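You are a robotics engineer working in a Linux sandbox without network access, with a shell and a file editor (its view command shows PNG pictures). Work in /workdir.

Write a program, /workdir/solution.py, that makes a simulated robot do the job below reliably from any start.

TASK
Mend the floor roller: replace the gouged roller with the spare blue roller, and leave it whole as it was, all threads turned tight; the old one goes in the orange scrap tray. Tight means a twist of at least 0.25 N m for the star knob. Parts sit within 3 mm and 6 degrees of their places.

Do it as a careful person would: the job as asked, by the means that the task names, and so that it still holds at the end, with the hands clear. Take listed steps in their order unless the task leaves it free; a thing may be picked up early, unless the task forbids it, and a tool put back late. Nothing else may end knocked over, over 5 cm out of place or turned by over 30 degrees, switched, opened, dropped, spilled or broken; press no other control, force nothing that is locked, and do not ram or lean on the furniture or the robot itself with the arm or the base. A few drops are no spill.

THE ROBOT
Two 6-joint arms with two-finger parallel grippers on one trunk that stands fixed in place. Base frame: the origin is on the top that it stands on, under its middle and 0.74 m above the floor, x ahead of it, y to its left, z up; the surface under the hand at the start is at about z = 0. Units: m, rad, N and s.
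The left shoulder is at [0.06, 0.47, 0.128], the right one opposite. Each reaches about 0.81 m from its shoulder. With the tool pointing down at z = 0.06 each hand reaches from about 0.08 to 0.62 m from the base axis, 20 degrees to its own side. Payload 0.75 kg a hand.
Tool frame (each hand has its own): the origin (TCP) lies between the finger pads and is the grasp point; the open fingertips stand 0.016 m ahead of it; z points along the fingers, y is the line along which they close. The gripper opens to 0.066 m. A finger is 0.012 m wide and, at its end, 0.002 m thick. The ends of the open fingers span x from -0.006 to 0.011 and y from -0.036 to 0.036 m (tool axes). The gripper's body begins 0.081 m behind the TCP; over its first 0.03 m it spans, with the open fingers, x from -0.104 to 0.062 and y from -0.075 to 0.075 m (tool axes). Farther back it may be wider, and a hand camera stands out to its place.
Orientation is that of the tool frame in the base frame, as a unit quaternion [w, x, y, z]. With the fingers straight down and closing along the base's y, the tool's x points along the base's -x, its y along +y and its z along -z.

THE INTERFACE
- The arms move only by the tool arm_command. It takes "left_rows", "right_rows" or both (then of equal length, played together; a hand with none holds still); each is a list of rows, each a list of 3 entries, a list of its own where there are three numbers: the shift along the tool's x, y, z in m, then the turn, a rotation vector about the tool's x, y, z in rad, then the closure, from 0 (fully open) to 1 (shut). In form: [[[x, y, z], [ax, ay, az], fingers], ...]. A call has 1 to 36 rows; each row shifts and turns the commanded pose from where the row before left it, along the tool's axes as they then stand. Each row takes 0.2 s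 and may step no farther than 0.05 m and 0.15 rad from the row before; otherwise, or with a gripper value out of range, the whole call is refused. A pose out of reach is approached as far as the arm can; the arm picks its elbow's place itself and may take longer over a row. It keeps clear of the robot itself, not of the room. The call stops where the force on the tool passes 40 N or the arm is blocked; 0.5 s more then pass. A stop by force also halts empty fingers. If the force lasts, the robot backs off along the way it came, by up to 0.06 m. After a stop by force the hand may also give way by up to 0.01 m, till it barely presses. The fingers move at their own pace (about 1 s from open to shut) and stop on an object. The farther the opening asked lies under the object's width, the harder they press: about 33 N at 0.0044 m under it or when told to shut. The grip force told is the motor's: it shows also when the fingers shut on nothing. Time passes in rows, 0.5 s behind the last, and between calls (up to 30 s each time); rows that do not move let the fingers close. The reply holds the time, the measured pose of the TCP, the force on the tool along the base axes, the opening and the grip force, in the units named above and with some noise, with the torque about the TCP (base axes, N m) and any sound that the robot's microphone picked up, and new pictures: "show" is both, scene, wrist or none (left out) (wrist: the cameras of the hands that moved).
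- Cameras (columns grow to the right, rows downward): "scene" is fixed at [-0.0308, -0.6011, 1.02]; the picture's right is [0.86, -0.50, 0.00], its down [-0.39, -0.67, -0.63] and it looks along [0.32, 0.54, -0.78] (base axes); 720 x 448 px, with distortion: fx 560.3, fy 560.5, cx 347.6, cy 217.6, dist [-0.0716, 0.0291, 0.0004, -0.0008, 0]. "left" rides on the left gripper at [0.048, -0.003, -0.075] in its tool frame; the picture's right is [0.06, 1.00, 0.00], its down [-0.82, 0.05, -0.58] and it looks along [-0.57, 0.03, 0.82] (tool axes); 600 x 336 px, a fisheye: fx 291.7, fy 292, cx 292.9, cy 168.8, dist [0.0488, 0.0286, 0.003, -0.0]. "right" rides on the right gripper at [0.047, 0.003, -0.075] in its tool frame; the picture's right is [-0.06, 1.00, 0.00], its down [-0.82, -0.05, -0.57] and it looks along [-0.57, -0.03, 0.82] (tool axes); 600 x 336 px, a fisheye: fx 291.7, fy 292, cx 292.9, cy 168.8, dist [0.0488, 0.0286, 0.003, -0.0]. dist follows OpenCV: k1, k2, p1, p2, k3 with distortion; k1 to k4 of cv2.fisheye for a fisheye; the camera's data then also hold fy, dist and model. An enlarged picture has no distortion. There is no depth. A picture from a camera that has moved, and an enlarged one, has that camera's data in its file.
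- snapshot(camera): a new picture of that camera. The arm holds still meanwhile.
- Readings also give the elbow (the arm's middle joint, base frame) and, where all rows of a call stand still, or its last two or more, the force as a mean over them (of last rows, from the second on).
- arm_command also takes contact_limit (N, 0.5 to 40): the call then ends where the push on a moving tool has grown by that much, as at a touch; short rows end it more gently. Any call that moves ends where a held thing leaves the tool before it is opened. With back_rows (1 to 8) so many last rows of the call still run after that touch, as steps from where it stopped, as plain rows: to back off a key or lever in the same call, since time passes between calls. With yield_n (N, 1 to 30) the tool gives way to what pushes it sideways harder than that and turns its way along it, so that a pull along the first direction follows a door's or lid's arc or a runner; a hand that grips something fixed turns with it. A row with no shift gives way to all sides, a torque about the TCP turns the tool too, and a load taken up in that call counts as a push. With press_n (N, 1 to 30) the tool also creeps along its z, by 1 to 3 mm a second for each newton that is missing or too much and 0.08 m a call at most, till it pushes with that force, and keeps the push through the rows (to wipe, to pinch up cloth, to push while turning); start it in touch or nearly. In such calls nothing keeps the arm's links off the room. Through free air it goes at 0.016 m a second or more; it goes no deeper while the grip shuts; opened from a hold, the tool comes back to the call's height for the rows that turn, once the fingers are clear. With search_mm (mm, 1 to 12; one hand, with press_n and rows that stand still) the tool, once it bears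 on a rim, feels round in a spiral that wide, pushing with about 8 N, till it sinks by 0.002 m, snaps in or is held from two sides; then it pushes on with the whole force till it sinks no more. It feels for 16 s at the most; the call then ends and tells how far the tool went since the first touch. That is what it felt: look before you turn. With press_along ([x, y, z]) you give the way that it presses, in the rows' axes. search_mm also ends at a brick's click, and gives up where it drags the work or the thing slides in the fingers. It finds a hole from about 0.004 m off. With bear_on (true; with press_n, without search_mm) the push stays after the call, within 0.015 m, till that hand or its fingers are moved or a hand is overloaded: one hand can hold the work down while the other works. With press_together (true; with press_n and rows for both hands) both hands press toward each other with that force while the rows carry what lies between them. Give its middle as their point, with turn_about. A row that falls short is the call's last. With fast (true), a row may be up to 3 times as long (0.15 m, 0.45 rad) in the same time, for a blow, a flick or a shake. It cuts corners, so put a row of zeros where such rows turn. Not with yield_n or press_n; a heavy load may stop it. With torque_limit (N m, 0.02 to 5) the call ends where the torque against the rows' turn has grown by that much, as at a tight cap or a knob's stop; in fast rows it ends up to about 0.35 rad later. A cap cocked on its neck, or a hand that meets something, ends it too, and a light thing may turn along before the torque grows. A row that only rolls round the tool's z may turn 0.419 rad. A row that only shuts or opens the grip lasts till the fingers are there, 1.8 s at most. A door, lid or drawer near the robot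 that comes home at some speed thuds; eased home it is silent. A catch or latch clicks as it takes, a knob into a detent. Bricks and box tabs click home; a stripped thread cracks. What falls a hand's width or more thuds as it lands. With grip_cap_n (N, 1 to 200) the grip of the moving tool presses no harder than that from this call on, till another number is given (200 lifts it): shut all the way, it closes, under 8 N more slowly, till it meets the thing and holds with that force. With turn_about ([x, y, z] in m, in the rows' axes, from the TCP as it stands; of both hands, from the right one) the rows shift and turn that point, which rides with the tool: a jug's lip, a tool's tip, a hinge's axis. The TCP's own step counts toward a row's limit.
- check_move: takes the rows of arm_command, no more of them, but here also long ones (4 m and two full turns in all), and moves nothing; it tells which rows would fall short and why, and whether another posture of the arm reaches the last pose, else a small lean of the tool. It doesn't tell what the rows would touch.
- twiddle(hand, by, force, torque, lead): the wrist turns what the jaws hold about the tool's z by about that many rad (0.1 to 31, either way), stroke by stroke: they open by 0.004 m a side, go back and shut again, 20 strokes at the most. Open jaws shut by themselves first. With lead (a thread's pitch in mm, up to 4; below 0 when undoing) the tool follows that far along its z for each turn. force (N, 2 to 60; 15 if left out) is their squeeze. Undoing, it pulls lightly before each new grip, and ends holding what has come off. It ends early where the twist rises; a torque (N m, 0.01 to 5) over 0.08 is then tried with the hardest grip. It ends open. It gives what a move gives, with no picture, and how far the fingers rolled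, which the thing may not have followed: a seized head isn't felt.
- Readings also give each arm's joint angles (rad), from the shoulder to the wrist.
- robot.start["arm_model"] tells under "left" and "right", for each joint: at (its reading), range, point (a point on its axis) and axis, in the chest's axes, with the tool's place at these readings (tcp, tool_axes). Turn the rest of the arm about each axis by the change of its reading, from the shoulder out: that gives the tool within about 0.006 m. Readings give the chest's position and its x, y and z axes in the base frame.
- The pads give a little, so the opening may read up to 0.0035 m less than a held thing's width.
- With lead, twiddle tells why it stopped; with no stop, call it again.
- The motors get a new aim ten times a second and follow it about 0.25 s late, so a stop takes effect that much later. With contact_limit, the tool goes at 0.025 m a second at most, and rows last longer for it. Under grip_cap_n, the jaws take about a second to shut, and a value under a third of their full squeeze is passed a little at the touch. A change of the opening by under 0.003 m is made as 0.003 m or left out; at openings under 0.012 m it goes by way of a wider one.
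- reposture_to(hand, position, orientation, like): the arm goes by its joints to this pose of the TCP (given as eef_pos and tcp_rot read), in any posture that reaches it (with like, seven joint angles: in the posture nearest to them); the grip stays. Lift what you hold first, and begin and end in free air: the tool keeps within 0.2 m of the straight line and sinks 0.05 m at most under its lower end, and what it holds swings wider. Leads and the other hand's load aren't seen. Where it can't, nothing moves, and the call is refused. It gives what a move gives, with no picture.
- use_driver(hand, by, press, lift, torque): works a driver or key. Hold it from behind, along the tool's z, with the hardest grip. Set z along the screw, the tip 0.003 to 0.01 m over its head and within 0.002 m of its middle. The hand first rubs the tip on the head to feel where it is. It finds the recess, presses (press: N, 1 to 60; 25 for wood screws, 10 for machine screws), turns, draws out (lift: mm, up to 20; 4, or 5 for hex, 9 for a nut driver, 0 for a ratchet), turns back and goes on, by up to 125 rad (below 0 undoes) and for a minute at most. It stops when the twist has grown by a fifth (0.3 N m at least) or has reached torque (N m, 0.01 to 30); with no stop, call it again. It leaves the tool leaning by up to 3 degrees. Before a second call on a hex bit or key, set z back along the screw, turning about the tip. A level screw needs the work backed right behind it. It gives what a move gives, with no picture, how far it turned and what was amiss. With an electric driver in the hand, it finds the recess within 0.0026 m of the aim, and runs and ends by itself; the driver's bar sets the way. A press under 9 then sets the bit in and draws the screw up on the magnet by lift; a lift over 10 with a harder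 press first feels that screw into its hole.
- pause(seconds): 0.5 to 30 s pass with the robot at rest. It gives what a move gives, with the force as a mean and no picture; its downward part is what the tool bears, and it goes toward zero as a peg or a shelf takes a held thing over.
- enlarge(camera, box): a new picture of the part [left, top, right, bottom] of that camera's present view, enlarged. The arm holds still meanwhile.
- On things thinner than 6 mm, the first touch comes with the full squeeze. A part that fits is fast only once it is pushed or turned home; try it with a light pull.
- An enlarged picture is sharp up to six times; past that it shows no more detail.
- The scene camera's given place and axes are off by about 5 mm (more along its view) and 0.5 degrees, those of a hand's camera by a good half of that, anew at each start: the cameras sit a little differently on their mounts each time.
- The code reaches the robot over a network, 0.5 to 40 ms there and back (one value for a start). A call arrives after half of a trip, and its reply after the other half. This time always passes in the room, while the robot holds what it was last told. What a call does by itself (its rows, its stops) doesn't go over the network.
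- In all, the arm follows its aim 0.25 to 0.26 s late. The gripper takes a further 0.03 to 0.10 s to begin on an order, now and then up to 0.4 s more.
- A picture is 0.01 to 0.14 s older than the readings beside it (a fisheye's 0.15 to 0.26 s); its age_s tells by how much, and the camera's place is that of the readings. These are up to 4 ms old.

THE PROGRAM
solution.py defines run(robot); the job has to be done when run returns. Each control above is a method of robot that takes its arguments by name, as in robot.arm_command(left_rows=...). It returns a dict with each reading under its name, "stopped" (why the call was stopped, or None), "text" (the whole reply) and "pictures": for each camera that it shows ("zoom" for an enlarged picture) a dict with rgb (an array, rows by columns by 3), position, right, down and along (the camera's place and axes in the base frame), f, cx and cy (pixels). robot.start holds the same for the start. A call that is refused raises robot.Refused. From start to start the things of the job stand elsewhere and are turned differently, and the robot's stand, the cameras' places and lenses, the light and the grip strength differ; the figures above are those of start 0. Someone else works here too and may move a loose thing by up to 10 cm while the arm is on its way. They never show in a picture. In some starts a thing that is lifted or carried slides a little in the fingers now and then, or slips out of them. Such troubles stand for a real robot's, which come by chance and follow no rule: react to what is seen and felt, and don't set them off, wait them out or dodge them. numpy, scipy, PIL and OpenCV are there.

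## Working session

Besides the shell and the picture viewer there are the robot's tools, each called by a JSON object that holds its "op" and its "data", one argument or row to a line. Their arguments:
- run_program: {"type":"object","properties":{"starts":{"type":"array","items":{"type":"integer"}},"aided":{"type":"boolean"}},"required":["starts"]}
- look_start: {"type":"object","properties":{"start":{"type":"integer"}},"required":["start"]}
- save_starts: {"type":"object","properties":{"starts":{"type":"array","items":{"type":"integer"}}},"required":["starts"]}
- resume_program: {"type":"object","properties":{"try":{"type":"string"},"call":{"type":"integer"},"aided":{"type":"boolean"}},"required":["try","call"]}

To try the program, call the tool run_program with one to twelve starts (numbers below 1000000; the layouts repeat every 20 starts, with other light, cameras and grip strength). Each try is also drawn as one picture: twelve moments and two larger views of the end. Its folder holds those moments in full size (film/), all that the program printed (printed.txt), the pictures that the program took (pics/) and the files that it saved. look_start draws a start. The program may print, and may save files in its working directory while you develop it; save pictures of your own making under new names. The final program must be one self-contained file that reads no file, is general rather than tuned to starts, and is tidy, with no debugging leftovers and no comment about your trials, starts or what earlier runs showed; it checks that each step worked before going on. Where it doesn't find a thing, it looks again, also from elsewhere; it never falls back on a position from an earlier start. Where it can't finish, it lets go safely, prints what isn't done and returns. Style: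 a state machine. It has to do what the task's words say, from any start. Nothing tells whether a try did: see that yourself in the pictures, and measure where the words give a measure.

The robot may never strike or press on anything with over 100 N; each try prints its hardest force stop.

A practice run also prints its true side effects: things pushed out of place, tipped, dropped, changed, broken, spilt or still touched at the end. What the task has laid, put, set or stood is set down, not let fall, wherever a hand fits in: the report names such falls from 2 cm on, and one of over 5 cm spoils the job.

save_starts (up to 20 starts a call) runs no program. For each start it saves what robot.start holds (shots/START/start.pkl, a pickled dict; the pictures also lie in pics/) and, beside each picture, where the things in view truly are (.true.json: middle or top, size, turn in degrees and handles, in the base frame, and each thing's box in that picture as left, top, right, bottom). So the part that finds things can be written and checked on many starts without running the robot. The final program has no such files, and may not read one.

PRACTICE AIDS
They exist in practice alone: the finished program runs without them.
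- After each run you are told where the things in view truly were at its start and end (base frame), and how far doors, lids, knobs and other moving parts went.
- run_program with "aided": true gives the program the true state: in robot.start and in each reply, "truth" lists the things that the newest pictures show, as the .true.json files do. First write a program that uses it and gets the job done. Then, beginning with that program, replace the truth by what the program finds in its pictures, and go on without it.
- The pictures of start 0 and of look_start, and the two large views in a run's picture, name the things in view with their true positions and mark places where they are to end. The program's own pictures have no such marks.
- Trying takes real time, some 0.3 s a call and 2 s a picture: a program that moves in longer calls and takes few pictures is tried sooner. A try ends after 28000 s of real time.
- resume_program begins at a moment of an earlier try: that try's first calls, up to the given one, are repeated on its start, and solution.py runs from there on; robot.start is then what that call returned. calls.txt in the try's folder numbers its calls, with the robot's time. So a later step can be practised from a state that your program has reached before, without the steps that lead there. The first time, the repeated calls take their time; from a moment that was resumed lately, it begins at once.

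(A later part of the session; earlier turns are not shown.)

```bash
cd /workdir; cat src/j_job.py
```

```text
# ---------------------------------------------------------------- the job

SWING = 60 * DEG              # of the hand to either side, as it turns the knob
RISE = 1.25 * MM / 3          # of the knob in one such stroke
CLEAR = STUD_TOP + 0.012      # a part's underside when it is clear of the axle
SNUG, TIGHT = 0.3, 0.55       # twists (N m, with the joints' friction) at which the knob is seated, and is left
GOALS = {'table': 'aside', 'tray': 'in the scrap tray', 'axle': 'on the axle'}
TRIES = 6                     # setbacks allowed for each move of a part
STEPS = 250                   # states allowed in all; the job itself takes about 95

# Places of the tool, with heading and tilt, for the left arm; the right arm's are their mirror images.
REST = (0.3, 0.47, 0.36, 180, -10)
LOOKOUTS = [(0.22, 0.32, 0.37, -15, 45), (0.17, 0.17, 0.37, -10, 45)]
MORE_LOOKOUTS = [(0.33, 0.2, 0.37, -25, 45), (0.12, 0.24, 0.37, -20, 30)]


def station(arm, x, y, z, heading, tilt):
    side = arm.chain.side
    return pose((x, side * y, z), tool_axes(side * heading * DEG, tilt * DEG))


class Job:
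    """A state machine: each state is a method that does one step, checks it, and gives the next state."""

    def __init__(self, robot):
        self.robot = robot
        self.site = site = Workplace(robot)
        self.moves = [(site.knob, 'table'), (site.plate, 'table'), (site.roller, 'table'), (site.spacer, 'table'),
                      (site.gouged, 'tray'), (site.spare, 'axle'), (site.spacer, 'axle'), (site.roller, 'axle'),
                      (site.plate, 'axle'), (site.knob, 'axle')]
        self.arm = site.arms[1]
        self.grip = self.target = None    # the tool's pose in the part's frame, and the frame that the part is to get
        self.surveyed = self.relay = self.given_up = False
        self.setbacks, self.steps = 0, STEPS

    @property
    def part(self):
        return self.moves[0][0]

    @property
    def goal(self):
        return self.moves[0][1]

    def run(self, state):
        while state:
            self.steps -= 1
            if self.steps < 0 or self.setbacks > TRIES:
                state = self.give_up
            try:
                state = state()
            except (Setback, self.robot.Refused) as trouble:
                print('Setback in %s: %s' % (state.__name__, trouble))
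                self.setbacks += 1
                state = self.recover if self.moves else self.give_up

    # ------------------------------------------------------------ getting about

    def travel(self, target, rest=2):
        arm = self.arm
        balls = hand_balls(arm.opening)
        if arm.load:
            balls = np.vstack([balls, load_balls(arm.load.kind, arm.hold)])
        arm.get_in_step()
        arm.follow(route(arm, target, balls, self.site.obstacles()), rest)

    def retire(self):
        self.travel(station(self.arm, *REST), 0)

    def use(self, arm):
        """One arm works at a time; the other waits over its own base."""
        if arm is not self.arm:
            self.retire()
            self.arm = arm

    def look_round(self, lookouts):
        views = []
        for lookout in lookouts:
            self.travel(station(self.arm, *lookout))
            views.append(self.site.overview(self.arm))
        return views

    def look_down_on(self, place, height, slant=False):
        """Brings the hand's camera over a place, or at a slant to it, and tells whether that is in reach."""
        arm, obstacles, best = self.arm, self.site.obstacles(), (30.0, None)
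        for heading, (back, tilt) in itertools.product(np.arange(0, 360, 20) * DEG, ((0.05, 40), (0.11, 50))):
            tool = placed(*place, 0, heading) @ pose((-back, 0, height), tool_axes(0, tilt * DEG))
            cost = strain(arm, [tool], hand_balls(OPEN), obstacles)
            if cost < best[0]:
                cost += (30 * (0.11 - back) if slant else 5 * back) + 0.3 * np.linalg.norm(arm.posture(tool) - arm.q)
                best = min(best, (cost, tool), key=FIRST)
        if best[1] is not None:
            self.travel(best[1])
        return best[1] is not None

    def held_height(self):
        return (inverse(self.site.jig) @ self.arm.tool @ self.arm.hold)[2, 3]

    def holding(self, kind):
        return abs(self.arm.opening - kind.width + 0.001) < 0.004 and self.arm.squeeze > 10

    # ------------------------------------------------------------ states: finding things

    def begin(self):
        for arm in self.site.arms:
            arm.reposture(arm.posture(station(arm, *REST)))
        return self.survey

    def survey(self):
        """Looks over the table from both hands, and finds the jig, the tray and the spare."""
        site = self.site
        views = [site.overview()]
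        for arm in site.arms[::-1]:
            self.use(arm)
            views += self.look_round(LOOKOUTS + MORE_LOOKOUTS * (self.setbacks > 0))
            if not site.sight_fingers(arm):
                raise Setback('the fingers do not show in the %s camera' % arm.name)
            for place in [site.jig[:2, 3]] if site.jig_found else find_stacks(views):
                if not self.look_down_on(place, 0.34):
                    continue
                if not site.jig_found:
                    site.discover_jig(arm, place)
                if site.jig_found and site.sight_jig(arm) and site.sight_jig(arm):
                    break
            else:
                raise Setback('the floor roller does not show')
        site.tray = find_tray(views)
        if site.tray is None:
            raise Setback('the scrap tray does not show')
        spares = find_loose(views, ROLLERS, site.obstacles(foreign=False), MIDDLE & ~site.taken(0.015))
        if not spares:
            raise Setback('the spare roller does not show')
        site.spare.where, site.spare.frame = 'table', placed(*spares[0])
        site.chart(views)
        self.surveyed, self.setbacks = True, 0
        return self.plan

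    def search(self):
        """Looks for a part that is not where it was: first round its last place, then all over the table."""
        site, part = self.site, self.part
        last = site.spot(part)[:2, 3]
        part.where, part.kind, part.frame = 'unknown', part.kinds[0], placed(*last)
        views, untried = [], site.vacant()
        for arm, lookouts in ((self.arm, None), (self.arm, LOOKOUTS), (site.other(self.arm), LOOKOUTS)):
            self.use(arm)
            if lookouts:
                views += self.look_round(lookouts + MORE_LOOKOUTS)
            else:
                self.look_down_on(last, 0.32)
                views += [site.overview(arm), site.overview()]
            if self.goal == 'tray' and find_tray(views) is not None:
                site.tray = find_tray(views)
            site.chart(views)
            for place in find_loose(views, part.kind, site.obstacles(foreign=False), untried):
                if self.look_down_on(place, 0.18, True) or self.look_down_on(place, 0.3):
                    if site.sight_stray(arm, part, place):
                        return self.go_on
                    untried &= np.linalg.norm(GRID - place, axis=-1) > 0.025
        raise Setback('the %s does not show' % part.name)

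    # ------------------------------------------------------------ states: planning

    def easiest(self, arm, kind, grip, where, frames, obstacles, near):
        """Of frames that the part may have, the one at which the arm handles it best: its cost, it, and the posture.
        Postures close to `near` are liked, as they make the carrying short."""
        best = math.inf, None, None
        steps = [np.eye(4), placed(0, 0, kind.standoff)]
        if where == 'axle':
            steps += [placed(0, 0, CLEAR - frames[0][2, 3], yaw) for yaw in ((-SWING, SWING) if kind is KNOBS else (0,))]
            leeway = max(kind.leeway, min(abs(yaw_of(frame)) for frame in frames))
            frames = [frame for frame in frames if abs(yaw_of(frame)) <= leeway]
        for frame in frames:
            poses = [self.site.absolute(where, frame) @ step @ grip for step in steps]
            cost = strain(arm, poses, hand_balls(kind.opening), obstacles)
            if cost < best[0]:
                q = arm.posture(poses[0])
                cost += 0.03 * np.mean([arm.posture(tool)[5] ** 2 for tool in poses])
                cost += 0 if near is None else 0.06 * np.sum((q - near) ** 2)
                best = min(best, (cost, frame, q), key=FIRST)
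        return best

    def easiest_take(self, arm, kind, grip, near=None):
        part = self.part
        obstacles = self.site.obstacles([part, part.where])
        frames = [part.frame @ turn for turn in kind.turns]
        as_it_was = self.easiest(arm, kind, grip, part.where, frames[:1], obstacles, near)
        if part is self.site.plate and as_it_was[0] < 20:
            return as_it_was
        return self.easiest(arm, kind, grip, part.where, frames, obstacles, near)

    def easiest_put(self, arm, kind, grip, near):
        site, part = self.site, self.part
        obstacles = site.obstacles([part, self.goal])
        if self.goal != 'table':
            middle = placed(0, 0, part.seat) if self.goal == 'axle' else shifted(site.tray, UP * TRAY_FLOOR)
            return self.easiest(arm, kind, grip, self.goal, [middle @ turn for turn in turns(36)], obstacles, near)
        margin = obstacles.away[..., 0] - kind.radius
        free = MIDDLE & (GRID[..., 0] > 0.03) & (margin > 0.03) & (mean_under(site.bare, stamp((0, 0, 0, 0.05))) > 0.97)
        free &= np.linalg.norm(GRID - arm.chain.shoulder[:2], axis=-1) > 0.25
        costs = np.linalg.norm(GRID - site.jig[:2, 3], axis=-1) / 0.25 + (np.maximum(0.08 - margin, 0) / 0.04) ** 2
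        costs += np.maximum(0.05 - arm.chain.side * (GRID[..., 1] - site.jig[1, 3]), 0) / 0.1
        if site.spare.where == 'table' and part is not site.spare:
            costs += (np.maximum(0.17 - np.linalg.norm(GRID - site.spare.frame[:2, 3], axis=-1), 0) / 0.06) ** 2
        best = math.inf, None, None
        for place in itertools.islice(peaks(-costs - 100 * ~free, -50, 0.025), 60):
            if costs[cell_of(place)] < best[0]:
                frames = [placed(*place) @ turn @ pose(-kind.middle * [1, 1, 0]) for turn in turns(12)]
                if self.relay:
                    frames = [frame for frame in frames if any(
                        self.easiest(site.other(arm), kind, grasp, 'table', [frame @ turn for turn in kind.turns],
                                     obstacles, None)[0] < 5 for grasp in kind.grasps)]
                cost, frame, q = self.easiest(arm, kind, grip, 'table', frames, obstacles, near)
                best = min(best, (cost + costs[cell_of(place)], frame, q), key=FIRST)
        return best

    def retarget(self):
        """Chooses anew how the part in the hand is put down, and gives the cost of that."""
        cost, self.target, _ = self.easiest_put(self.arm, self.part.kind, inverse(self.arm.hold), self.arm.q)
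        return cost

    def set_aside_first(self, relay=False):
        """Puts in a move of the part to the table; with `relay`, to where the other arm can take it."""
        self.moves.insert(0, (self.part, 'table'))
        self.relay = relay

    def easiest_move(self):
        """The arm, the way to take the part, its frame, the grip and the target; or None."""
        part, best = self.part, (math.inf, None)
        ways = [(kind, grip) for kind in part.kinds if kind.tipped == part.kind.tipped for grip in kind.grasps]
        for arm, (kind, grip) in itertools.product(self.site.arms, ways):
            take, _, near = self.easiest_take(arm, kind, grip)
            if take + kind.penalty < best[0]:
                then, righting = kind.righted
                put, target, near = self.easiest_put(arm, then, inverse(righting) @ grip, near)
                take, frame, _ = self.easiest_take(arm, kind, grip, near)
                cost = take + put + kind.penalty + 0.7 * (arm is not self.arm)
                best = min(best, (cost, (arm, kind, frame, grip, target)), key=FIRST)
        return best[1]

    def plan(self):
        """Chooses the arm for the next move, and how it takes the part and puts it down."""
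        part, self.relay = self.part, False
        if part.kind.tipped and self.goal == 'axle':
            self.set_aside_first()
        move = self.easiest_move()
        if move is None and self.goal != 'table':
            self.set_aside_first(relay=True)
            move = self.easiest_move()
            self.moves = self.moves[move is None:]
        if move is None:
            raise Setback('no arm can move the %s' % part.name)
        arm, part.kind, part.frame, self.grip, self.target = move
        if part.handler is not arm:
            part.doubt = max(part.doubt, 0.008)
        self.use(arm)
        return self.find

    # ------------------------------------------------------------ states: taking a part

    def find(self):
        """Looks at the part from just above, till it is where the hand expects it."""
        site, arm, part = self.site, self.arm, self.part
        arm.width = part.kind.opening
        for _ in range(3):
            self.travel(shifted(site.spot(part), UP * part.kind.standoff) @ self.grip)
            before = inverse(arm.tool) @ site.spot(part)
            if part.where == 'axle':
                if not site.sight_jig(arm):
                    raise Setback('the floor roller does not show')
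                if part is site.knob:
                    self.sight_knob()
            elif not site.sight_resting(arm, part):
                return self.search
            if np.linalg.norm(difference(before, inverse(arm.tool) @ site.spot(part))[:3]) < 0.005:
                return self.grasp
        raise Setback('the %s does not stay in one place' % part.name)

    def sight_knob(self):
        knob = self.site.knob
        found = self.site.sight_seated(self.arm, knob)
        if found is None:
            raise Setback('the knob does not show on its stud')
        knob.frame = placed(0, 0, found[2], yaw_of(knob.frame))

    def grasp(self):
        site, arm, part = self.site, self.arm, self.part
        tool = site.spot(part) @ self.grip
        arm.move(shifted(tool, UP * 0.008), 0.012)
        arm.settle(shifted(tool, UP * 0.008), 1.5 * MM, tries=2)
        arm.move(tool, 0.004, free=False)
        if np.linalg.norm(arm.tool[:3, 3] - tool[:3, 3]) > 0.004:
            raise Setback('the fingers do not get round the %s' % part.name)
        arm.grip(0.0)
        if not self.holding(part.kind):
            raise Setback('the fingers have not caught the %s' % part.name)
        if part is site.knob and part.where == 'axle':
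            return self.screw if self.goal == 'axle' else self.unscrew
        self.take_up(site.spot(part))
        return self.lift

    def take_up(self, frame):
        """Notes that the part is in the hand, which has drawn it to the middle between the fingers."""
        arm, part = self.arm, self.part
        part.kind, righting = part.kind.righted
        arm.load, arm.hold = part, inverse(arm.tool) @ frame @ righting
        arm.hold[1, 3] -= carry(arm.hold, part.kind.middle)[1]
        part.where, part.frame = 'hand', frame

    def over_axle(self):
        return np.linalg.norm((inverse(self.site.jig) @ self.arm.tool @ self.arm.hold)[:2, 3]) < 0.015

    def lift(self):
        arm = self.arm
        rise = max(CLEAR + 0.003 - self.held_height(), 0.005) if self.over_axle() else 0.03
        arm.follow(climb(arm, arm.tool, arm.tool[2, 3] + rise, 0.012))
        if not self.holding(self.part.kind) or self.over_axle() and self.held_height() < STUD_TOP + 0.004:
            raise Setback('the %s has not come up' % self.part.name)
        return self.bring

    # ------------------------------------------------------------ states: putting a part

    def tool_for(self, height, shift=(0, 0, 0), yaw=0.0):
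        """The tool's pose with the held part over its target, its underside at a height."""
        frame = self.target @ placed(0, 0, height - self.target[2, 3], yaw)
        return shifted(self.site.absolute(self.goal, frame), shift) @ inverse(self.arm.hold)

    def bring(self):
        """Carries the part to just above its target, and looks at how it lies in the hand."""
        site, arm = self.site, self.arm
        if self.target is None:
            raise Setback('there is no place in reach for the %s' % self.part.name)
        self.travel(self.tool_for(CLEAR if self.goal == 'axle' else 0.045))
        if not site.sight_load(arm) and self.goal == 'axle' or not self.holding(self.part.kind):
            raise Setback('the %s does not show in the hand' % self.part.name)
        if self.goal != 'axle':
            return self.search_tray if self.goal == 'tray' and not site.tray_in_place(arm) else self.set_down
        site.sight_jig(arm)
        return self.thread_on

    def search_tray(self):
        """Finds the tray where it has been moved to; if this arm cannot reach it, the roller is set aside first."""
        site = self.site
        views = self.look_round(LOOKOUTS + MORE_LOOKOUTS) + [site.overview()]
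        tray = find_tray(views)
        if tray is None:
            raise Setback('the scrap tray does not show')
        site.tray = tray
        self.setbacks += 1
        if self.retarget() > 20:
            self.set_aside_first(relay=True)
            self.retarget()
        return self.bring

    def set_down(self):
        """Lowers the part till the table or the tray bears it."""
        arm, floor = self.arm, self.target[2, 3]
        arm.move(self.tool_for(floor + 0.012), 0.012)
        for height in floor - np.arange(0.002, 0.02, 0.004):
            arm.move(self.tool_for(height), 0.004, free=False)
            reached = (arm.tool @ arm.hold)[2, 3]
            if reached > floor + 0.011:
                raise Setback('something is in the way of the %s' % self.part.name)
            if reached > height + 0.0025:
                return self.release
        raise Setback('the %s finds nothing to stand on' % self.part.name)

    def thread_on(self):
        """Lowers the part over the stud and down to its seat; the knob only as far as its thread."""
        arm, part = self.arm, self.part
        arm.settle(self.tool_for(CLEAR - 0.002), 2 * MM, arm.hold[:3, 3], 2)
        self.hover(STUD_TOP + 0.004)
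        if part is self.site.knob:
            return self.start_thread
        for rim in part.kind.rims:
            self.pass_rim(rim)
        arm.move(self.tool_for(part.seat + 0.003), 0.01, free=False)
        arm.move(self.tool_for(part.seat - 0.002), 0.003, free=False)
        if abs(self.held_height() - part.seat) > 0.003:
            raise Setback('the %s does not get down to its seat' % part.name)
        return self.release

    def hover(self, height, shift=(0, 0, 0), yaw=0.0):
        """Holds the part exactly over the axle, or a given bit off it."""
        arm, tool, free = self.arm, self.tool_for(height, shift, yaw), height > STUD_TOP
        arm.move(tool, 0.004, free=free)
        arm.settle(tool, 0.8 * MM, arm.hold[:3, 3], free=free)

    def pass_rim(self, rim):
        """Lowers the part past an edge that it may catch on; where it does, tries again a little to each side."""
        for attempt, aside in enumerate(1.3 * MM * np.array([(0, 0), (0, 0), (0, 1), (0, -1), (1, 0), (-1, 0)])):
            offset = {'yaw': (aside[0] + aside[1]) / PIN_X} if rim == PIN_TOP else {'shift': (*aside, 0)}
            if attempt or self.held_height() > rim + 0.008:
                self.hover(rim + 0.003, **offset)
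            self.arm.move(self.tool_for(rim - 0.007, **offset), 0.003, free=False)
            if self.held_height() < rim - 0.0043:
                return
        raise Setback('the %s does not go over the axle' % self.part.name)

    def release(self):
        """Lets go of the part and draws the hand up."""
        site, arm, part = self.site, self.arm, self.part
        if arm.load:
            frame = arm.tool @ arm.hold
            part.frame = self.target if self.goal == 'axle' else placed(*frame[:3, 3], yaw_of(frame))
            part.where, part.doubt, part.handler, arm.load = self.goal, 0.002, arm, None
        arm.follow([arm.q, part.kind.opening], free=False)
        arm.move(shifted(arm.tool, UP * part.kind.standoff), 0.012, rest=2)
        return self.check

    def check(self):
        """Looks whether the part is where it belongs."""
        site, arm, part = self.site, self.arm, self.part
        if self.goal == 'axle':
            found = site.sight_seated(arm, part) if site.sight_jig(arm) else None
            if found is None or np.linalg.norm(found - UP * part.seat) > 0.003:
                raise Setback('the %s does not show on its seat' % part.name)
        elif not site.sight_resting(arm, part):
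            return self.search
        return self.go_on

    def go_on(self):
        """Ends a move whose part is at its goal. One that lies on its side, or has fallen into the tray, is taken again."""
        part = self.part
        fallen_in = self.goal == 'tray' and not part.handler and self.setbacks < 3
        if part.where != self.goal or fallen_in or self.goal == 'table' and part.kind.tipped:
            return self.plan
        self.moves.pop(0)
        self.setbacks = 0
        return self.plan if self.moves else self.finish

    # ------------------------------------------------------------ states: the knob

    def arc(self, yaws, heights, step, hold=None):
        """Tool poses that turn the knob between two yaws while its underside goes between two heights."""
        grasp = KNOB_GRASP if hold is None else inverse(hold)
        yaws = yaws[0], yaws[0] + wrap(yaws[1] - yaws[0])
        count = max(1, math.ceil(abs(yaws[1] - yaws[0]) / step))
        return [self.site.jig @ placed(0, 0, z, yaw) @ grasp
                for yaw, z in np.linspace((yaws[0], heights[0]), (yaws[1], heights[1]), count + 1)[1:]]

    def knob_pose(self, yaw, height):
        return self.site.jig @ placed(0, 0, height, yaw) @ KNOB_GRASP

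    def hand_yaw(self):
        return yaw_of(inverse(self.site.jig) @ self.arm.tool @ inverse(KNOB_GRASP))

    def go_back(self, end, begin, height, rest=0):
        """Lets go of the knob and turns the hand back for another stroke."""
        poses = [self.knob_pose(end, height)] * 2 + [KNOBS.opening] + self.arc((end, begin), (height, height), 17 * DEG)
        self.arm.follow(self.arm.postures(poses), rest, free=False, fast=True)

    def unscrew(self):
        """Turns the knob stroke by stroke, pulling lightly, till it comes away."""
        arm, knob = self.arm, self.site.knob
        middle, gives = yaw_of(knob.frame), []
        begin, end = middle, middle + SWING
        for _ in range(30):
            height = min(knob.frame[2, 3] + RISE * (end - begin) / (2 * SWING), THREAD_TOP + 0.001)
            poses = self.arc((begin, end), (knob.frame[2, 3], height + 0.006), 17 * DEG)
            arm.follow(arm.postures([0.0] + poses), 1, free=False, fast=True)
            knob.frame = placed(0, 0, height, middle)
            if not self.holding(KNOBS):
                raise Setback('the fingers have lost the knob')
            gives.append(arm.tool[2, 3] - self.knob_pose(end, height)[2, 3])
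            if len(gives) == 1 and height > knob.seat + 0.003 or gives[-1] > np.median(gives) + 0.0025 or height > THREAD_TOP:
                before = arm.tool[2, 3]
                arm.move(self.knob_pose(end, height + 0.013), 0.004, free=False)
                if arm.tool[2, 3] - before > 0.004:
                    self.take_up(arm.tool @ inverse(KNOB_GRASP))
                    arm.follow(arm.postures(self.arc((end, middle), (CLEAR, CLEAR), 8 * DEG)))
                    return self.lift
            begin = middle - SWING
            self.go_back(end, begin, height)
        raise Setback('the knob does not come off')

    def start_thread(self):
        """Presses the knob lightly on its stud and gives it its first stroke."""
        arm, knob = self.arm, self.site.knob
        middle = yaw_of(self.target)
        arm.move(self.tool_for(THREAD_TOP - 0.003), 0.003, free=False)
        poses = self.arc((middle, middle - SWING), (THREAD_TOP - 0.003,) * 2, 8 * DEG, arm.hold)
        arm.follow(arm.postures(poses), free=False)
        if self.held_height() > THREAD_TOP + 0.002:
            raise Setback('the knob does not go over its stud')
        knob.where, knob.frame, arm.load = 'axle', placed(0, 0, THREAD_TOP, middle), None
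        self.go_back(middle - SWING, middle, THREAD_TOP, 2)
        self.sight_knob()
        return self.screw

    def screw(self):
        """Turns the knob down stroke by stroke; the last ones are slow and end where it is seated."""
        arm, knob = self.arm, self.site.knob
        middle = yaw_of(knob.frame)
        begin, end = middle, middle - SWING
        for stroke in range(1, 40):
            height = knob.frame[2, 3]
            near = height < knob.seat + 0.002
            poses = self.arc((begin, end), (height, height - 0.002), (6 if near else 17) * DEG)
            if near:
                arm.grip(0.0)
                if arm.drive(arm.postures(poses), torque_limit=SNUG):
                    knob.frame = placed(0, 0, knob.seat, middle)
                    self.go_back(self.hand_yaw(), middle, knob.seat)
                    return self.tighten
            else:
                arm.follow(arm.postures([0.0] + poses), free=False, fast=True)
            if not self.holding(KNOBS):
                raise Setback('the fingers have lost the knob')
            knob.frame = placed(0, 0, max(height - RISE, knob.seat), middle)
            begin = middle + SWING
            self.go_back(end, begin, knob.frame[2, 3], 2 * (stroke % 3 == 0))
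            if stroke % 3 == 0:
                self.sight_knob()
        raise Setback('the knob does not get down to the plate')

    def tighten(self):
        """Turns the knob on in small steps till it resists enough; it is tight once a fresh grip hardly turns it."""
        arm, knob = self.arm, self.site.knob
        middle = yaw_of(knob.frame)
        for _ in range(8):
            arm.get_in_step()
            arm.settle(self.knob_pose(middle, knob.seat), tries=2)
            arm.grip(0.0)
            for tool in self.arc((middle, middle - SWING), (knob.seat, knob.seat), 2.5 * DEG):
                arm.follow(arm.postures([tool]), free=False)
                twist = min(arm.moment @ UP, -arm.moment @ arm.tool[:3, 2])
                if twist > TIGHT:
                    break
            if not self.holding(KNOBS):
                raise Setback('the fingers have lost the knob')
            end = self.hand_yaw()
            self.go_back(end, middle, knob.seat)
            if twist > TIGHT and wrap(middle - end) < 7 * DEG:
                return self.release
        raise Setback('the knob does not get tight')

    # ------------------------------------------------------------ states: setbacks and the end

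    def recover(self):
        """After a setback: goes on with a part that is still in the hand, or else frees the hand and looks anew."""
        site, arm, part = self.site, self.arm, self.part
        if not self.surveyed:
            return self.survey
        if arm.load and self.holding(part.kind):
            if self.goal == 'axle' and self.setbacks % 3 == 0:
                self.set_aside_first()
            elif self.goal == 'table' and self.target is not None:
                site.bare &= ~footprint(part.kind.outline, self.target)
            self.retarget()
            return self.lift
        if arm.load:
            part.where, part.frame, part.handler, arm.load = 'unknown', arm.tool @ arm.hold, None, None
        arm.follow([arm.q, part.kind.opening] + climb(arm, arm.tool, arm.tool[2, 3] + 0.04), free=False)
        return self.search_axle if part.where in ('axle', 'unknown') else self.plan if self.setbacks % 2 else self.search

    def search_axle(self):
        """Looks whether the part is on the axle."""
        site, arm, part = self.site, self.arm, self.part
        self.look_down_on(site.jig[:2, 3], 0.35)
        if not site.sight_jig(arm, part):
            raise Setback('the floor roller does not show')
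        if not site.sight_caught(arm, part):
            return self.search
        seated = self.goal == 'axle' and part.frame[2, 3] == part.seat and part is not site.knob
        return self.check if seated else self.plan

    def give_up(self):
        """Tells what is not done, and sets down what is in the hand."""
        arm, first = self.arm, not self.given_up
        if first:
            print('Not done: %s.' % '; '.join('putting the %s %s' % (part.name, GOALS[goal]) for part, goal in self.moves))
            self.given_up, self.setbacks, self.steps = True, TRIES - 2, 15
        if arm.load and first:
            self.moves = [(arm.load, 'table')]
            if self.retarget() < math.inf:
                return self.lift
        with contextlib.suppress(Setback, self.robot.Refused):
            if arm.load:
                arm.drive(climb(arm, pose((*arm.tool[:2, 3], 0), arm.tool[:3, :3]), arm.tool[2, 3])[::-1], contact_limit=20)
                arm.load = None
            arm.drive([arm.q, OPEN] + climb(arm, arm.tool, 0.3))
            self.retire()

    def finish(self):
        self.retire()
        if not self.given_up:
            print('The floor roller is mended.')


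def run(robot):
    job = Job(robot)
    job.run(job.begin)
```

```bash
cd /workdir; cat src/g_parts.py src/h_room.py src/i_place.py
```

```text
# ---------------------------------------------------------------- the loose parts

def grasp_pose(heading, tilt, tool_point, part_point):
    """The tool's pose in a part's frame, with a point of the tool on a point of the part."""
    return pose(part_point, tool_axes(heading * DEG, tilt * DEG)) @ pose(-np.asarray(tool_point, float))


def turns(count):
    return [placed(0, 0, 0, 2 * math.pi * k / count) for k in range(count)]


@dataclasses.dataclass(eq=False)
class Kind:
    """A sort of part as it lies and is taken one way; its frame is level, on what bears it."""
    shape: list
    height: float
    outline: tuple        # seen from above, as `footprint` takes it
    width: float          # between the fingers
    opening: float        # of the fingers on their way to it
    standoff: float       # the hand's height over its grasp while it looks at it
    grasps: list          # poses of the tool to take it by
    turns: list           # frames, in its own, that give the same body
    leeway: float = 0.0   # how far the hand's heading may be from the handle's while the part is on the axle
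    rims: tuple = ()      # heights at which it may catch on its way down the axle
    tipped: float = 0.0   # the angle by which it has fallen over
    then: 'Kind' = None   # how one that has fallen over is put down next
    penalty: float = 0.0  # what it costs to take it this way

    @property
    def middle(self):
        return np.array([(self.outline[0] + self.outline[1]) / 2, 0, self.height / 2])

    @property
    def radius(self):
        return math.hypot((self.outline[1] - self.outline[0]) / 2 + self.outline[3], self.outline[2])

    @property
    def material(self):
        return 'blue' if self.shape is ROLLER else 'grey'

    def corners(self):
        return np.vstack([solid.corners for solid in self.shape])

    def lie(self):
        """The pose of the shape in the frame."""
        turned = pose(rotation=spin((0, self.tipped * DEG, 0)))
        x, _, z = carry(turned, self.corners).T
        return shifted(turned, (-(x.min() + x.max()) / 2, 0, -z.min())) if self.tipped else turned

    @property
    def righted(self):
        """The kind as which it is put down, with that kind's frame in this one's."""
        then = self.then or self
        return then, self.lie @ inverse(then.lie)


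def fallen(then, tipped, count, pinch, depth):
    """A part that has fallen over. The hand takes it leaning one way, and sets it down leaning the other way."""
    kind = dataclasses.replace(then, tipped=tipped, then=then, turns=turns(count), standoff=0.06,
                               opening=min(then.width + 0.016, OPEN), rims=())
    x, y, z = carry(kind.lie, kind.corners).max(axis=0)
    kind.outline, kind.height = (-x, x, y, 0), z
    half = (tipped - then.tipped) / 2
    kind.grasps = [grasp_pose(heading, tilt - 8, (0.0035, 0, depth), carry(kind.lie, (0, 0, pinch)))
                   for heading, tilt in ((0, -half), (180, half))]
    return kind


KNOB_GRASP = grasp_pose(180, -22, (0, 0, 0), (0, 0, 0.0228))
ROLLERS = Kind(ROLLER, 0.058, (0, 0, 0, 0.025), 0.05, OPEN, 0.07,
               [grasp_pose(0, 50, (0.003, 0, 0.008), (0, 0, 0.045))], turns(36), 31 * DEG, (STUD_TOP, POST_TOP))
SPACERS = Kind(SPACER, 0.008, (0, 0, 0, 0.019), 0.038, 0.046, 0.045,
               [grasp_pose(180, -20, (0.0055, 0, 0.016), (0, 0, 0.0023))], turns(36), 21 * DEG, (STUD_TOP, POST_TOP))
PLATES = Kind(PLATE, 0.008, (-0.016, 0.058, 0.016, 0), 0.032, 0.046, 0.055,
              [grasp_pose(0, 30, (-0.0011, 0, 0.016), (0.02, 0, 0.0015))],
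              [np.eye(4), placed(PIN_X, 0, 0, math.pi)], 5 * DEG, (STUD_TOP, PIN_TOP))
KNOBS = Kind(KNOB, 0.028, (0, 0, 0, 0.02), 0.038, 0.05, 0.045, [KNOB_GRASP], turns(36), math.pi, (THREAD_TOP,))
KNOBS_ON_EDGE = fallen(KNOBS, 90, 1, 0.021, 0.01)
LYING_ROLLERS = fallen(ROLLERS, 90, 2, 0.043, 0.008)
ROLLERS_BY_ENDS = dataclasses.replace(LYING_ROLLERS, width=0.058, then=None, penalty=6.0, grasps=[
    grasp_pose(90, tilt, (0.003, 0, 0.006), (0, 0, 0.034)) for tilt in (-30, -10, 10, 30)])
KINDS = [ROLLERS, LYING_ROLLERS, ROLLERS_BY_ENDS, SPACERS, fallen(SPACERS, 90, 2, 0.007, 0.013), PLATES,
         KNOBS, fallen(KNOBS, 54, 1, 0.021, 0.01), KNOBS_ON_EDGE, fallen(KNOBS_ON_EDGE, 180, 12, 0.019, 0.013)]


@dataclasses.dataclass(eq=False)
class Part:
    name: str
    kind: Kind
    seat: float                 # the height of its underside on the axle
    where: str = 'axle'         # or 'table', 'tray', 'hand', 'unknown'
    frame: np.ndarray = None    # on the axle in the jig's axes, else in the base frame
    doubt: float = 0.012        # how far it may be from that frame
    handler: Arm = None         # the arm that put it there

    @property
    def kinds(self):
        """The ways it can lie, the upright one first."""
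        return [kind for kind in KINDS if kind.shape is self.kind.shape]


# ---------------------------------------------------------------- keeping clear

def hand_balls(width):
    """Balls (x, y, z, radius) in the tool's axes that fill out the hand."""
    finger = [(0.004, 0.003, 0.008, 0.008), (0.001, 0.008, -0.012, 0.015), (0, 0.016, -0.04, 0.024), (0, 0.02, -0.065, 0.03)]
    balls = [(x, side * (width / 2 + y), z, radius) for x, y, z, radius in finger for side in (1, -1)]
    balls += [(0, y, -0.1, 0.03) for y in (-0.055, 0, 0.055)]
    return np.array(balls + [(0.048, 0, -0.082, 0.022), (-0.085, 0, -0.1, 0.028), (0, 0, -0.135, 0.045)])


def load_balls(kind, hold):
    """The same for a part held at `hold` in the tool's axes."""
    low, high, half, radius = kind.outline
    size = max(half, radius)
    points = [(x, 0, z) for x in (low + half, high - half) for z in (min(size, kind.height) / 2, kind.height / 2)]
    return np.column_stack([carry(hold, points), np.full(len(points), size * 1.1)])


def arm_balls(arm, q, balls):
    """The hand's balls and those of the forearm in the base frame."""
    tool, points, _ = arm.chain.frames(q + arm.offsets)
    forearm = [np.append(points[3] + (points[2] - points[3]) * s, 0.042) for s in (0, 0.2, 0.4)]
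    return np.vstack([np.column_stack([carry(tool, balls[:, :3]), balls[:, 3]]), forearm])


class Obstacles:
    """Distances to what stands on the table, from a map of heights."""

    LEVELS = np.arange(0.01, 0.4, 0.01)

    def __init__(self, heights):
        self.away = CELL * np.stack([cv2.distanceTransform((heights < z - 0.005).astype(np.uint8), cv2.DIST_L2, 5)
                                     for z in self.LEVELS], axis=-1)

    def gaps(self, balls):
        above = np.maximum(balls[..., 2:3] - self.LEVELS, 0)
        return np.hypot(self.away[cell_of(balls)], above).min(axis=-1) - balls[..., 3]


def strain(arm, poses, balls, obstacles):
    """How awkward it is for an arm to work through these tool poses; infinite where it cannot."""
    worst = 0.0
    for tool in poses:
        q = arm.posture(tool)
        room = -1 if q is None else arm.chain.room(q)
        if room < 0.05 or (gaps := obstacles.gaps(arm_balls(arm, q, balls))).min() < -0.002:
            return math.inf
        crowding = np.linalg.norm(np.maximum(0.035 - gaps, 0), 6) / 0.017
        worst = max(worst, (max(0.35 - room, 0) / 0.2) ** 2 + crowding ** 3 + 0.1 * q[3] ** 2)
    return worst


def sweep(a, b, bow=np.zeros((2, 6))):
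    """Postures from a to b, with all joints turning evenly but for a bow, given as the sizes of two sine waves."""
    count = max(1, math.ceil(np.max((np.abs(b - a) + [2, 4] @ np.abs(bow)) / [0.07, 0.07, 0.08, 0.12, 0.12, 0.12])))
    share = np.linspace(0, 1, count + 1)[:, None]
    return list(a + (b - a) * share + np.sin(share * [math.pi, 2 * math.pi]) @ bow)


def climb(arm, tool, height, pace=0.025):
    """Postures from a pose straight up to a height, as far as they are in reach."""
    out = []
    for step in [tool] + line(tool, shifted(tool, UP * max(height - tool[2, 3], 0)), pace):
        q = arm.posture(step)
        if q is None or arm.chain.room(q) < (0.08 if out else 0.02):
            break
        if not out or np.abs(q - out[-1]).max() > 1e-4:
            out.append(q)
    return out


def route(arm, target, balls, obstacles):
    """Postures that lead straight up, over or round whatever is in the way, and straight down to the target."""
    def gaps_along(postures):
        clouds = np.array([arm_balls(arm, q, balls) for q in postures])
        return np.minimum(obstacles.gaps(clouds), clouds[..., 2] - clouds[..., 3])

    def crowding(postures):
        if min(map(arm.chain.room, postures[1:-1]), default=1) < min(0.08, *map(arm.chain.room, postures[::len(postures) - 1])):
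            return math.inf
        return np.linalg.norm(np.maximum(0.025 - gaps_along(postures).min(axis=0), 0))

    best = math.inf, None, None
    for height in np.arange(0.0, 0.43, 0.03):
        up, down = climb(arm, arm.tool, height) or [arm.q], climb(arm, target, height)
        if not down:
            raise Setback('a pose is out of the %s arm\'s reach' % arm.name)
        cost = crowding(sweep(up[-1], down[-1]))
        if cost < best[0] - 0.002 or best[1] is None:
            best = cost, up, down
        if cost <= 0.002:
            break
    (cost, up, down), bow, chance = best, np.zeros((2, 6)), np.random.default_rng(0)
    least = crowding([up[-1], down[-1]])
    for size in np.geomspace(0.4, 0.05, 300):
        if cost < least + 0.008:
            break
        trial = bow + chance.normal(size=(2, 6)) * (chance.random((2, 6)) < 0.4) * size * [[1], [0.4]]
        trial_cost = crowding(sweep(up[-1], down[-1], trial)) + 0.003 * np.linalg.norm(trial)
        if trial_cost < cost:
            cost, bow = trial_cost, trial
    across = sweep(up[-1], down[-1], bow)
    gaps = gaps_along(across)
    if np.any(gaps < np.minimum(gaps[[0, -1]].min(axis=0), 0) - 0.005):
        raise Setback('the %s arm has no clear way' % arm.name)
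    return up[1:] + across[len(up) == 1:] + down[::-1] * (len(down) > 1)


# ---------------------------------------------------------------- what is known of the workplace

# Outlines and heights, in the jig's frame, of its board, the axle with its rollers, the post and the handle.
JIG_BLOCKS = [((-0.045, 0.2, 0.05, 0), BOARD_TOP), ((0, 0, 0, 0.025), 0.23), ((0.03, 0.06, 0.02, 0), 0.225),
              ((0.035, 0.315, 0.03, 0), 0.135)]
MAST_BLOCKS = [((0, 0, 0, 0.045), 0.09), ((-0.03, -0.005, 0, 0.02), 0.17), ((-0.1, -0.035, 0, 0.02), 0.39)]
TRAY_WALLS = [((0.07, 0.075, 0.06, 0), 0), ((0.07, 0.075, 0.06, 0), 180), ((0.055, 0.06, 0.075, 0), 90),
              ((0.055, 0.06, 0.075, 0), 270)]
ARM_BASE = (-0.1, 0.0, 0, 0.09), 0.15
JIG_EXTENT = np.vstack([block((-0.045, 0.2), (-0.05, 0.05), (0,)), block((-0.025, 0.058), (-0.025, 0.025), (STUD_TOP,))])
FOUND = 0.4    # the least share of an outline that lies on edges where the thing is truly there


class Workplace:
    """The arms, the parts and the table, with the looks that keep the knowledge of them up to date."""

    def __init__(self, robot):
        self.robot = robot
        self.arms = [Arm(robot, 'left'), Arm(robot, 'right')]
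        self.calibration = Calibration(self.arms)
        self.knob = Part('star knob', KNOBS, 0.219)
        self.plate = Part('side plate', PLATES, POST_TOP)
        self.roller = Part('outer roller', ROLLERS, 0.152)
        self.spacer = Part('spacer', SPACERS, 0.144)
        self.gouged = Part('gouged roller', ROLLERS, 0.086)
        self.spare = Part('spare roller', ROLLERS, 0.086, 'unknown')
        self.parts = [self.knob, self.plate, self.roller, self.spacer, self.gouged, self.spare]
        for part in self.parts:
            part.frame = placed(0, 0, part.seat)
        self.tray = None
        self.jig_found = False
        self.foreign = np.full(GRID.shape[:2], 0.27)
        self.bare = np.zeros(GRID.shape[:2], bool)

    @property
    def jig(self):
        return self.calibration.jig

    def other(self, arm):
        return self.arms[arm is self.arms[0]]

    def absolute(self, where, frame):
        """Frames on the axle are kept in the jig's axes, all others in the base frame."""
        return self.jig @ frame if where == 'axle' else frame

    def spot(self, part):
        return self.absolute(part.where, part.frame)

    def blocks(self, without=()):
        """Outline, frame and height of each known thing on the table."""
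        out = [(outline, np.eye(4), top) for outline, top in MAST_BLOCKS]
        out += [(ARM_BASE[0], pose(arm.chain.shoulder), ARM_BASE[1]) for arm in self.arms]
        if self.jig_found and 'axle' not in without:
            out += [(outline, self.jig, top) for outline, top in JIG_BLOCKS]
            out += [(KNOBS.outline, self.jig, self.knob.frame[2, 3] + KNOBS.height)] * (self.knob.where == 'axle')
        if self.tray is not None:
            out.append((TRAY, self.tray, 0.006))
            out += [(outline, self.tray @ placed(0, 0, 0, yaw * DEG), TRAY_RIM) for outline, yaw in TRAY_WALLS]
        return out + [(part.kind.outline, part.frame, part.kind.height + 0.004) for part in self.parts
                      if part.where in ('table', 'tray') and part not in without]

    def taken(self, margin):
        return np.any([footprint(outline, frame, margin) for outline, frame, _ in self.blocks()], axis=0)

    def ground(self, place):
        """What bears a thing at a place, and at what height."""
        if footprint(TRAY, self.tray, 0.0, place):
            return 'tray', TRAY_FLOOR
        return 'table', BOARD_TOP * footprint(JIG_BLOCKS[0][0], self.jig, 0.0, place)

    def obstacles(self, without=(), foreign=True):
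        heights = self.foreign * foreign
        for outline, frame, top in self.blocks(without):
            heights = np.maximum(heights, footprint(outline, frame, CELL / 2) * top)
        return Obstacles(heights)

    def vacant(self):
        """The cells on which a lost part could lie."""
        return ~np.any([footprint(outline, frame, 0.008) for outline, frame, _ in self.blocks(['axle'])
                        if frame is not self.tray], axis=0)

    def chart(self, views):
        """Notes where the table is bare, and the heights of what is none of the known things."""
        self.bare |= bare_table(views)
        self.foreign = np.minimum(self.foreign, relief(views)) * ~self.taken(0.03)

    # ------------------------------------------------------------ pictures

    def covers(self, arm, load=True):
        """What rides with a hand's camera and may hide things from it."""
        back = inverse(arm.mount)
        out = [(finger_shape(arm.opening), back, 1 * MM)]
        return out + [(arm.load.kind.shape, back @ arm.hold @ arm.load.kind.lie, 1.5 * MM)] if arm.load and load else out

    def overview(self, arm=None):
        """A wide picture from a hand, or else from the scene camera."""
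        name = arm.name if arm else 'scene'
        view = View(self.robot.snapshot(camera=name)['pictures'][name])
        if not arm:
            return Overview(view, lambda: view.told)
        q = arm.q.copy()
        return Overview(view, lambda: arm.chain.forward(q + arm.errors[:6]) @ arm.mount,
                        [(shape, frame, 4 * MM) for shape, frame, _ in self.covers(arm)])

    def close_up(self, arm, points, margin=25):
        pixels = arm.lens.project(carry(inverse(arm.camera), points))
        low = np.clip(pixels.min(axis=0) - margin, 0, arm.lens.size - 60)
        high = np.clip(pixels.max(axis=0) + margin, low + 60, arm.lens.size)
        return View(self.robot.enlarge(camera=arm.name, box=[int(v) for v in (*low, *high)])['pictures']['zoom'])

    def assembly(self, without=None):
        """The roller's frame with the parts that are on its axle."""
        return FRAME + [solid for part in self.parts if part.where == 'axle' and part is not without
                        for solid in moved(part.kind.shape, part.frame, part is not self.knob)]

    # ------------------------------------------------------------ looks

    def sight_fingers(self, arm):
        """Finds where the camera sits on its hand."""
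        shape = finger_shape(arm.opening)
        tips = np.vstack([shape[0].corners[:4], shape[2].corners[:4], [-0.015, 0, -0.02]])
        view = self.close_up(arm, carry(arm.tool, tips))
        frame, covariance = self.calibration.expect(lambda: inverse(arm.mount))
        fit = locate(view, shape, frame, 2 * covariance + spread(0.3 * MM, 0.05 * DEG))
        if fit.score > FOUND:
            self.calibration.update(arm, lambda: inverse(arm.mount), fit, spread(0.2 * MM, 0.1 * DEG))
        return fit.score > FOUND

    def tray_in_place(self, arm):
        view = self.overview(arm)
        astray = view.shows('orange', 0.02) & ~footprint(TRAY, self.tray, 0.02)
        return np.sum(astray | view.shows('bare', 0.02) & footprint(TRAY, self.tray, -0.02)) * CELL ** 2 < 0.0008

    def fit_jig(self, arm, view, without=None):
        """Seeks the jig where it is expected, and then leaning about its top, which a fit may match alone."""
        shape, covers = self.assembly(without), self.covers(arm)
        frame, covariance = self.calibration.expect(lambda: inverse(arm.camera) @ self.jig)
        fit = locate(view, shape, frame, 2 * covariance + spread(1 * MM, 0.2 * DEG), covers)
        if fit.score < 0.7:
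            other = locate(view, shape, fit.frame, spread(3 * MM, 3 * DEG, (0, 0, 0.2)), covers)
            return other if other.score > fit.score + 0.04 else fit
        return fit

    def adopt_jig(self, arm, fit):
        self.calibration.update(arm, lambda: inverse(arm.camera) @ self.jig, fit,
                                spread(0.15 * MM, 0.05 * DEG, (0, 0, 0.2)))

    def sight_jig(self, arm, without=None):
        """Renews the arm's calibration by the jig, and tells whether that shows."""
        self.calibration.age(arm)
        fit = self.fit_jig(arm, self.close_up(arm, carry(self.jig, JIG_EXTENT), 12), without)
        if fit.score > FOUND:
            self.adopt_jig(arm, fit)
        return fit.score > FOUND

    def discover_jig(self, arm, place):
        """Looks for the jig near a place, whichever way its handle points."""
        self.calibration.place[:2] = place
        view, best = self.close_up(arm, carry(placed(*place), block((-0.2, 0.2), (-0.2, 0.2), (0,)))), (Fit(None), 0.0)
        for yaw in sorted(np.arange(-175, 180, 25) * DEG, key=abs):
            self.calibration.place[3] = yaw
            best = max(best, (self.fit_jig(arm, view), yaw), key=lambda pair: pair[0].score)
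            if best[0].score > 0.55:
                break
        self.jig_found = best[0].score > 0.45
        if self.jig_found:
            self.calibration.place[3] = best[1]
            self.adopt_jig(arm, best[0])

    def picture_of(self, arm, kind, frame, doubt):
        return self.close_up(arm, np.vstack([shift + carry(frame @ kind.lie, kind.corners)
                                             for shift in block((-2, 2), (-2, 2), (0,)) * doubt]))

    def fit_part(self, arm, view, part, kind, frame, covariance):
        """The score and the frame of the best fit of a part that is expected to lie as `kind`, near `frame`."""
        back, own = inverse(arm.camera), adjoint(inverse(kind.lie))
        others = self.covers(arm, part is not arm.load) + [(self.assembly(part), back @ self.jig, -0.3 * MM)]
        rolls, slack = ((0, -20, 20), 7 * DEG) if part is self.knob else ((0,), 1e-4)
        prior, covariance = back @ frame @ kind.lie, own @ covariance @ own.T + spread(0, (0, 0, slack))
        fit = max((locate(view, kind.shape, prior @ placed(0, 0, 0, roll * DEG), covariance, others) for roll in rolls), key=SCORE)
        unroll = placed(0, 0, 0, -yaw_of(inverse(prior) @ fit.frame) * (kind is not PLATES))
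        return fit.score, arm.camera @ fit.frame @ unroll @ inverse(kind.lie)

    def fit_resting(self, arm, view, part, kind, frame, doubt):
        """The same for a part that rests on the table or in the tray."""
        yaw = min(3 * DEG + 15 * doubt, 12 * DEG) * (kind is PLATES or kind.tipped > 0)
        lean = 2 * DEG if kind.tipped else 0.7 * DEG
        score, found = self.fit_part(arm, view, part, kind, frame, spread([doubt, doubt, 0.5 * MM + 0.3 * doubt], [lean, lean, yaw]))
        return score, placed(*found[:3, 3], yaw_of(found))

    def sight_resting(self, arm, part):
        """Renews the frame of a part on the table or in the tray, and tells whether it is there."""
        view = self.picture_of(arm, part.kind, part.frame, part.doubt)
        score, frame = self.fit_resting(arm, view, part, part.kind, part.frame, part.doubt)
        if score > FOUND:
            part.frame, part.doubt = frame, 0.002
        return score > FOUND

    def coloured_like(self, wide, part, kind, frame):
        """Tells whether a wide picture shows the part's material inside its outline."""
        inner = (carry(frame @ kind.lie, kind.corners) + carry(frame, kind.middle)) / 2
        return wide.shows(kind.material, inner).mean() > (0.3 if part is self.gouged else 0.6)

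    def marked_like(self, arm, view, part, frame):
        """Tells whether a roller's side is as marked, or as clean, as that of this part."""
        side = np.vstack([ring(0.025, z) for z in np.linspace(0.01, 0.05, 9)])
        frame = inverse(arm.camera) @ frame
        side = side[np.sum(unit(inverse(frame)[:3, 3] - side) * unit(side * [1, 1, 0]), axis=1) > 0.2]
        if len(side) < 30:
            return True
        red, _, blue = view.sample(view.project(carry(frame, side))).T
        clean = np.mean(blue - red > 0.2)
        return clean < 0.93 if part is self.gouged else clean > 0.75

    def sight_stray(self, arm, part, place):
        """Tells whether a lost part is near a place, lying any way, and notes how."""
        vacant, upright, wide = self.vacant(), part.kinds[0], self.overview(arm)
        near = np.linalg.norm(GRID - place, axis=-1) < 0.04
        places = find_loose([wide], upright, self.obstacles(foreign=False), vacant & near)
        if not places:
            return False
        middle = placed(*places[0], self.ground(places[0])[1])
        view = self.picture_of(arm, upright, middle, 0.018)

        def rate(kind, frame, doubt):
            score, frame = self.fit_resting(arm, view, part, kind, frame, doubt)
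            centre = carry(frame, kind.middle)[:2]
            score *= vacant[cell_of(centre)] and self.coloured_like(wide, part, kind, frame)
            return score - ((frame[2, 3] - self.ground(centre)[1]) / 0.025) ** 2, frame, kind

        fits = []
        for kind in (kind for kind in part.kinds if not kind.penalty):
            count = 1 if len(kind.turns) > 2 else 12
            fits += [rate(kind, middle @ turn @ pose(-kind.middle * [1, 1, 0]), 0.01)
                     for turn in turns(count)[:math.ceil(count / len(kind.turns))]]
        score, frame, kind = max((rate(kind, frame, 0.003) for _, frame, kind in sorted(fits, key=FIRST)[-4:]), key=FIRST)
        if score < FOUND or kind.shape is ROLLER and not self.marked_like(arm, view, part, frame @ kind.lie):
            return False
        part.where, part.kind, part.frame, part.doubt = self.ground(frame[:2, 3])[0], kind, frame, 0.006
        self.chart([wide])
        return True

    def fit_on_axle(self, arm, part, frame, lean=DEG):
        """The score and the frame, in the jig's axes, of the best fit of a part that is on the axle near `frame`."""
        frame, shift = self.jig @ frame, 1 * MM + 0.012 * (lean - DEG)
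        covariance = spread([shift, shift, shift + MM * (part is self.knob)], [lean, lean, lean * (part is self.plate) + 1e-4])
        view = self.picture_of(arm, part.kind, frame, shift * 2)
        score, found = self.fit_part(arm, view, part, part.kind, frame, covariance)
        return score, inverse(self.jig) @ found

    def sight_seated(self, arm, part):
        """The place in the jig's axes of a part on the axle, or None."""
        score, found = self.fit_on_axle(arm, part, part.frame)
        return found[:3, 3] if score > FOUND else None

    def sight_caught(self, arm, part):
        """Tells whether a lost part is on the axle, down on its seat or caught askew higher up, and notes how."""
        part.kind, yaw = part.kinds[0], yaw_of(part.frame) * (part.where == 'axle')
        wide, fits = self.overview(arm), []
        for height in (part.seat,) + part.kind.rims:
            frame = placed(0, 0, height, yaw)
            score, found = self.fit_on_axle(arm, part, frame, DEG if height == part.seat else 12 * DEG)
            if score > FOUND and np.linalg.norm(found[:2, 3]) < 0.012 and self.coloured_like(wide, part, part.kind, self.jig @ found):
                fits.append((score + 0.1, frame) if height == part.seat and part is not self.knob else (score, found))
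        if fits:
            part.where, part.frame = 'axle', max(fits, key=FIRST)[1]
        return bool(fits)

    def sight_load(self, arm):
        """Renews how the part in the hand lies between the fingers, and tells whether it shows there."""
        kind, frame = arm.load.kind, arm.tool @ arm.hold
        pinch = carry(inverse(arm.hold), (0, 0, 0.012))
        score, found = self.fit_part(arm, self.picture_of(arm, kind, frame, 3 * MM), arm.load, kind, frame,
                                     spread([3 * MM, 0.7 * MM, 3 * MM], [0.7 * DEG, 4 * DEG, DEG * (kind is PLATES)], pinch))
        if score > FOUND:
            arm.hold = inverse(arm.tool) @ found
        return score > FOUND
```

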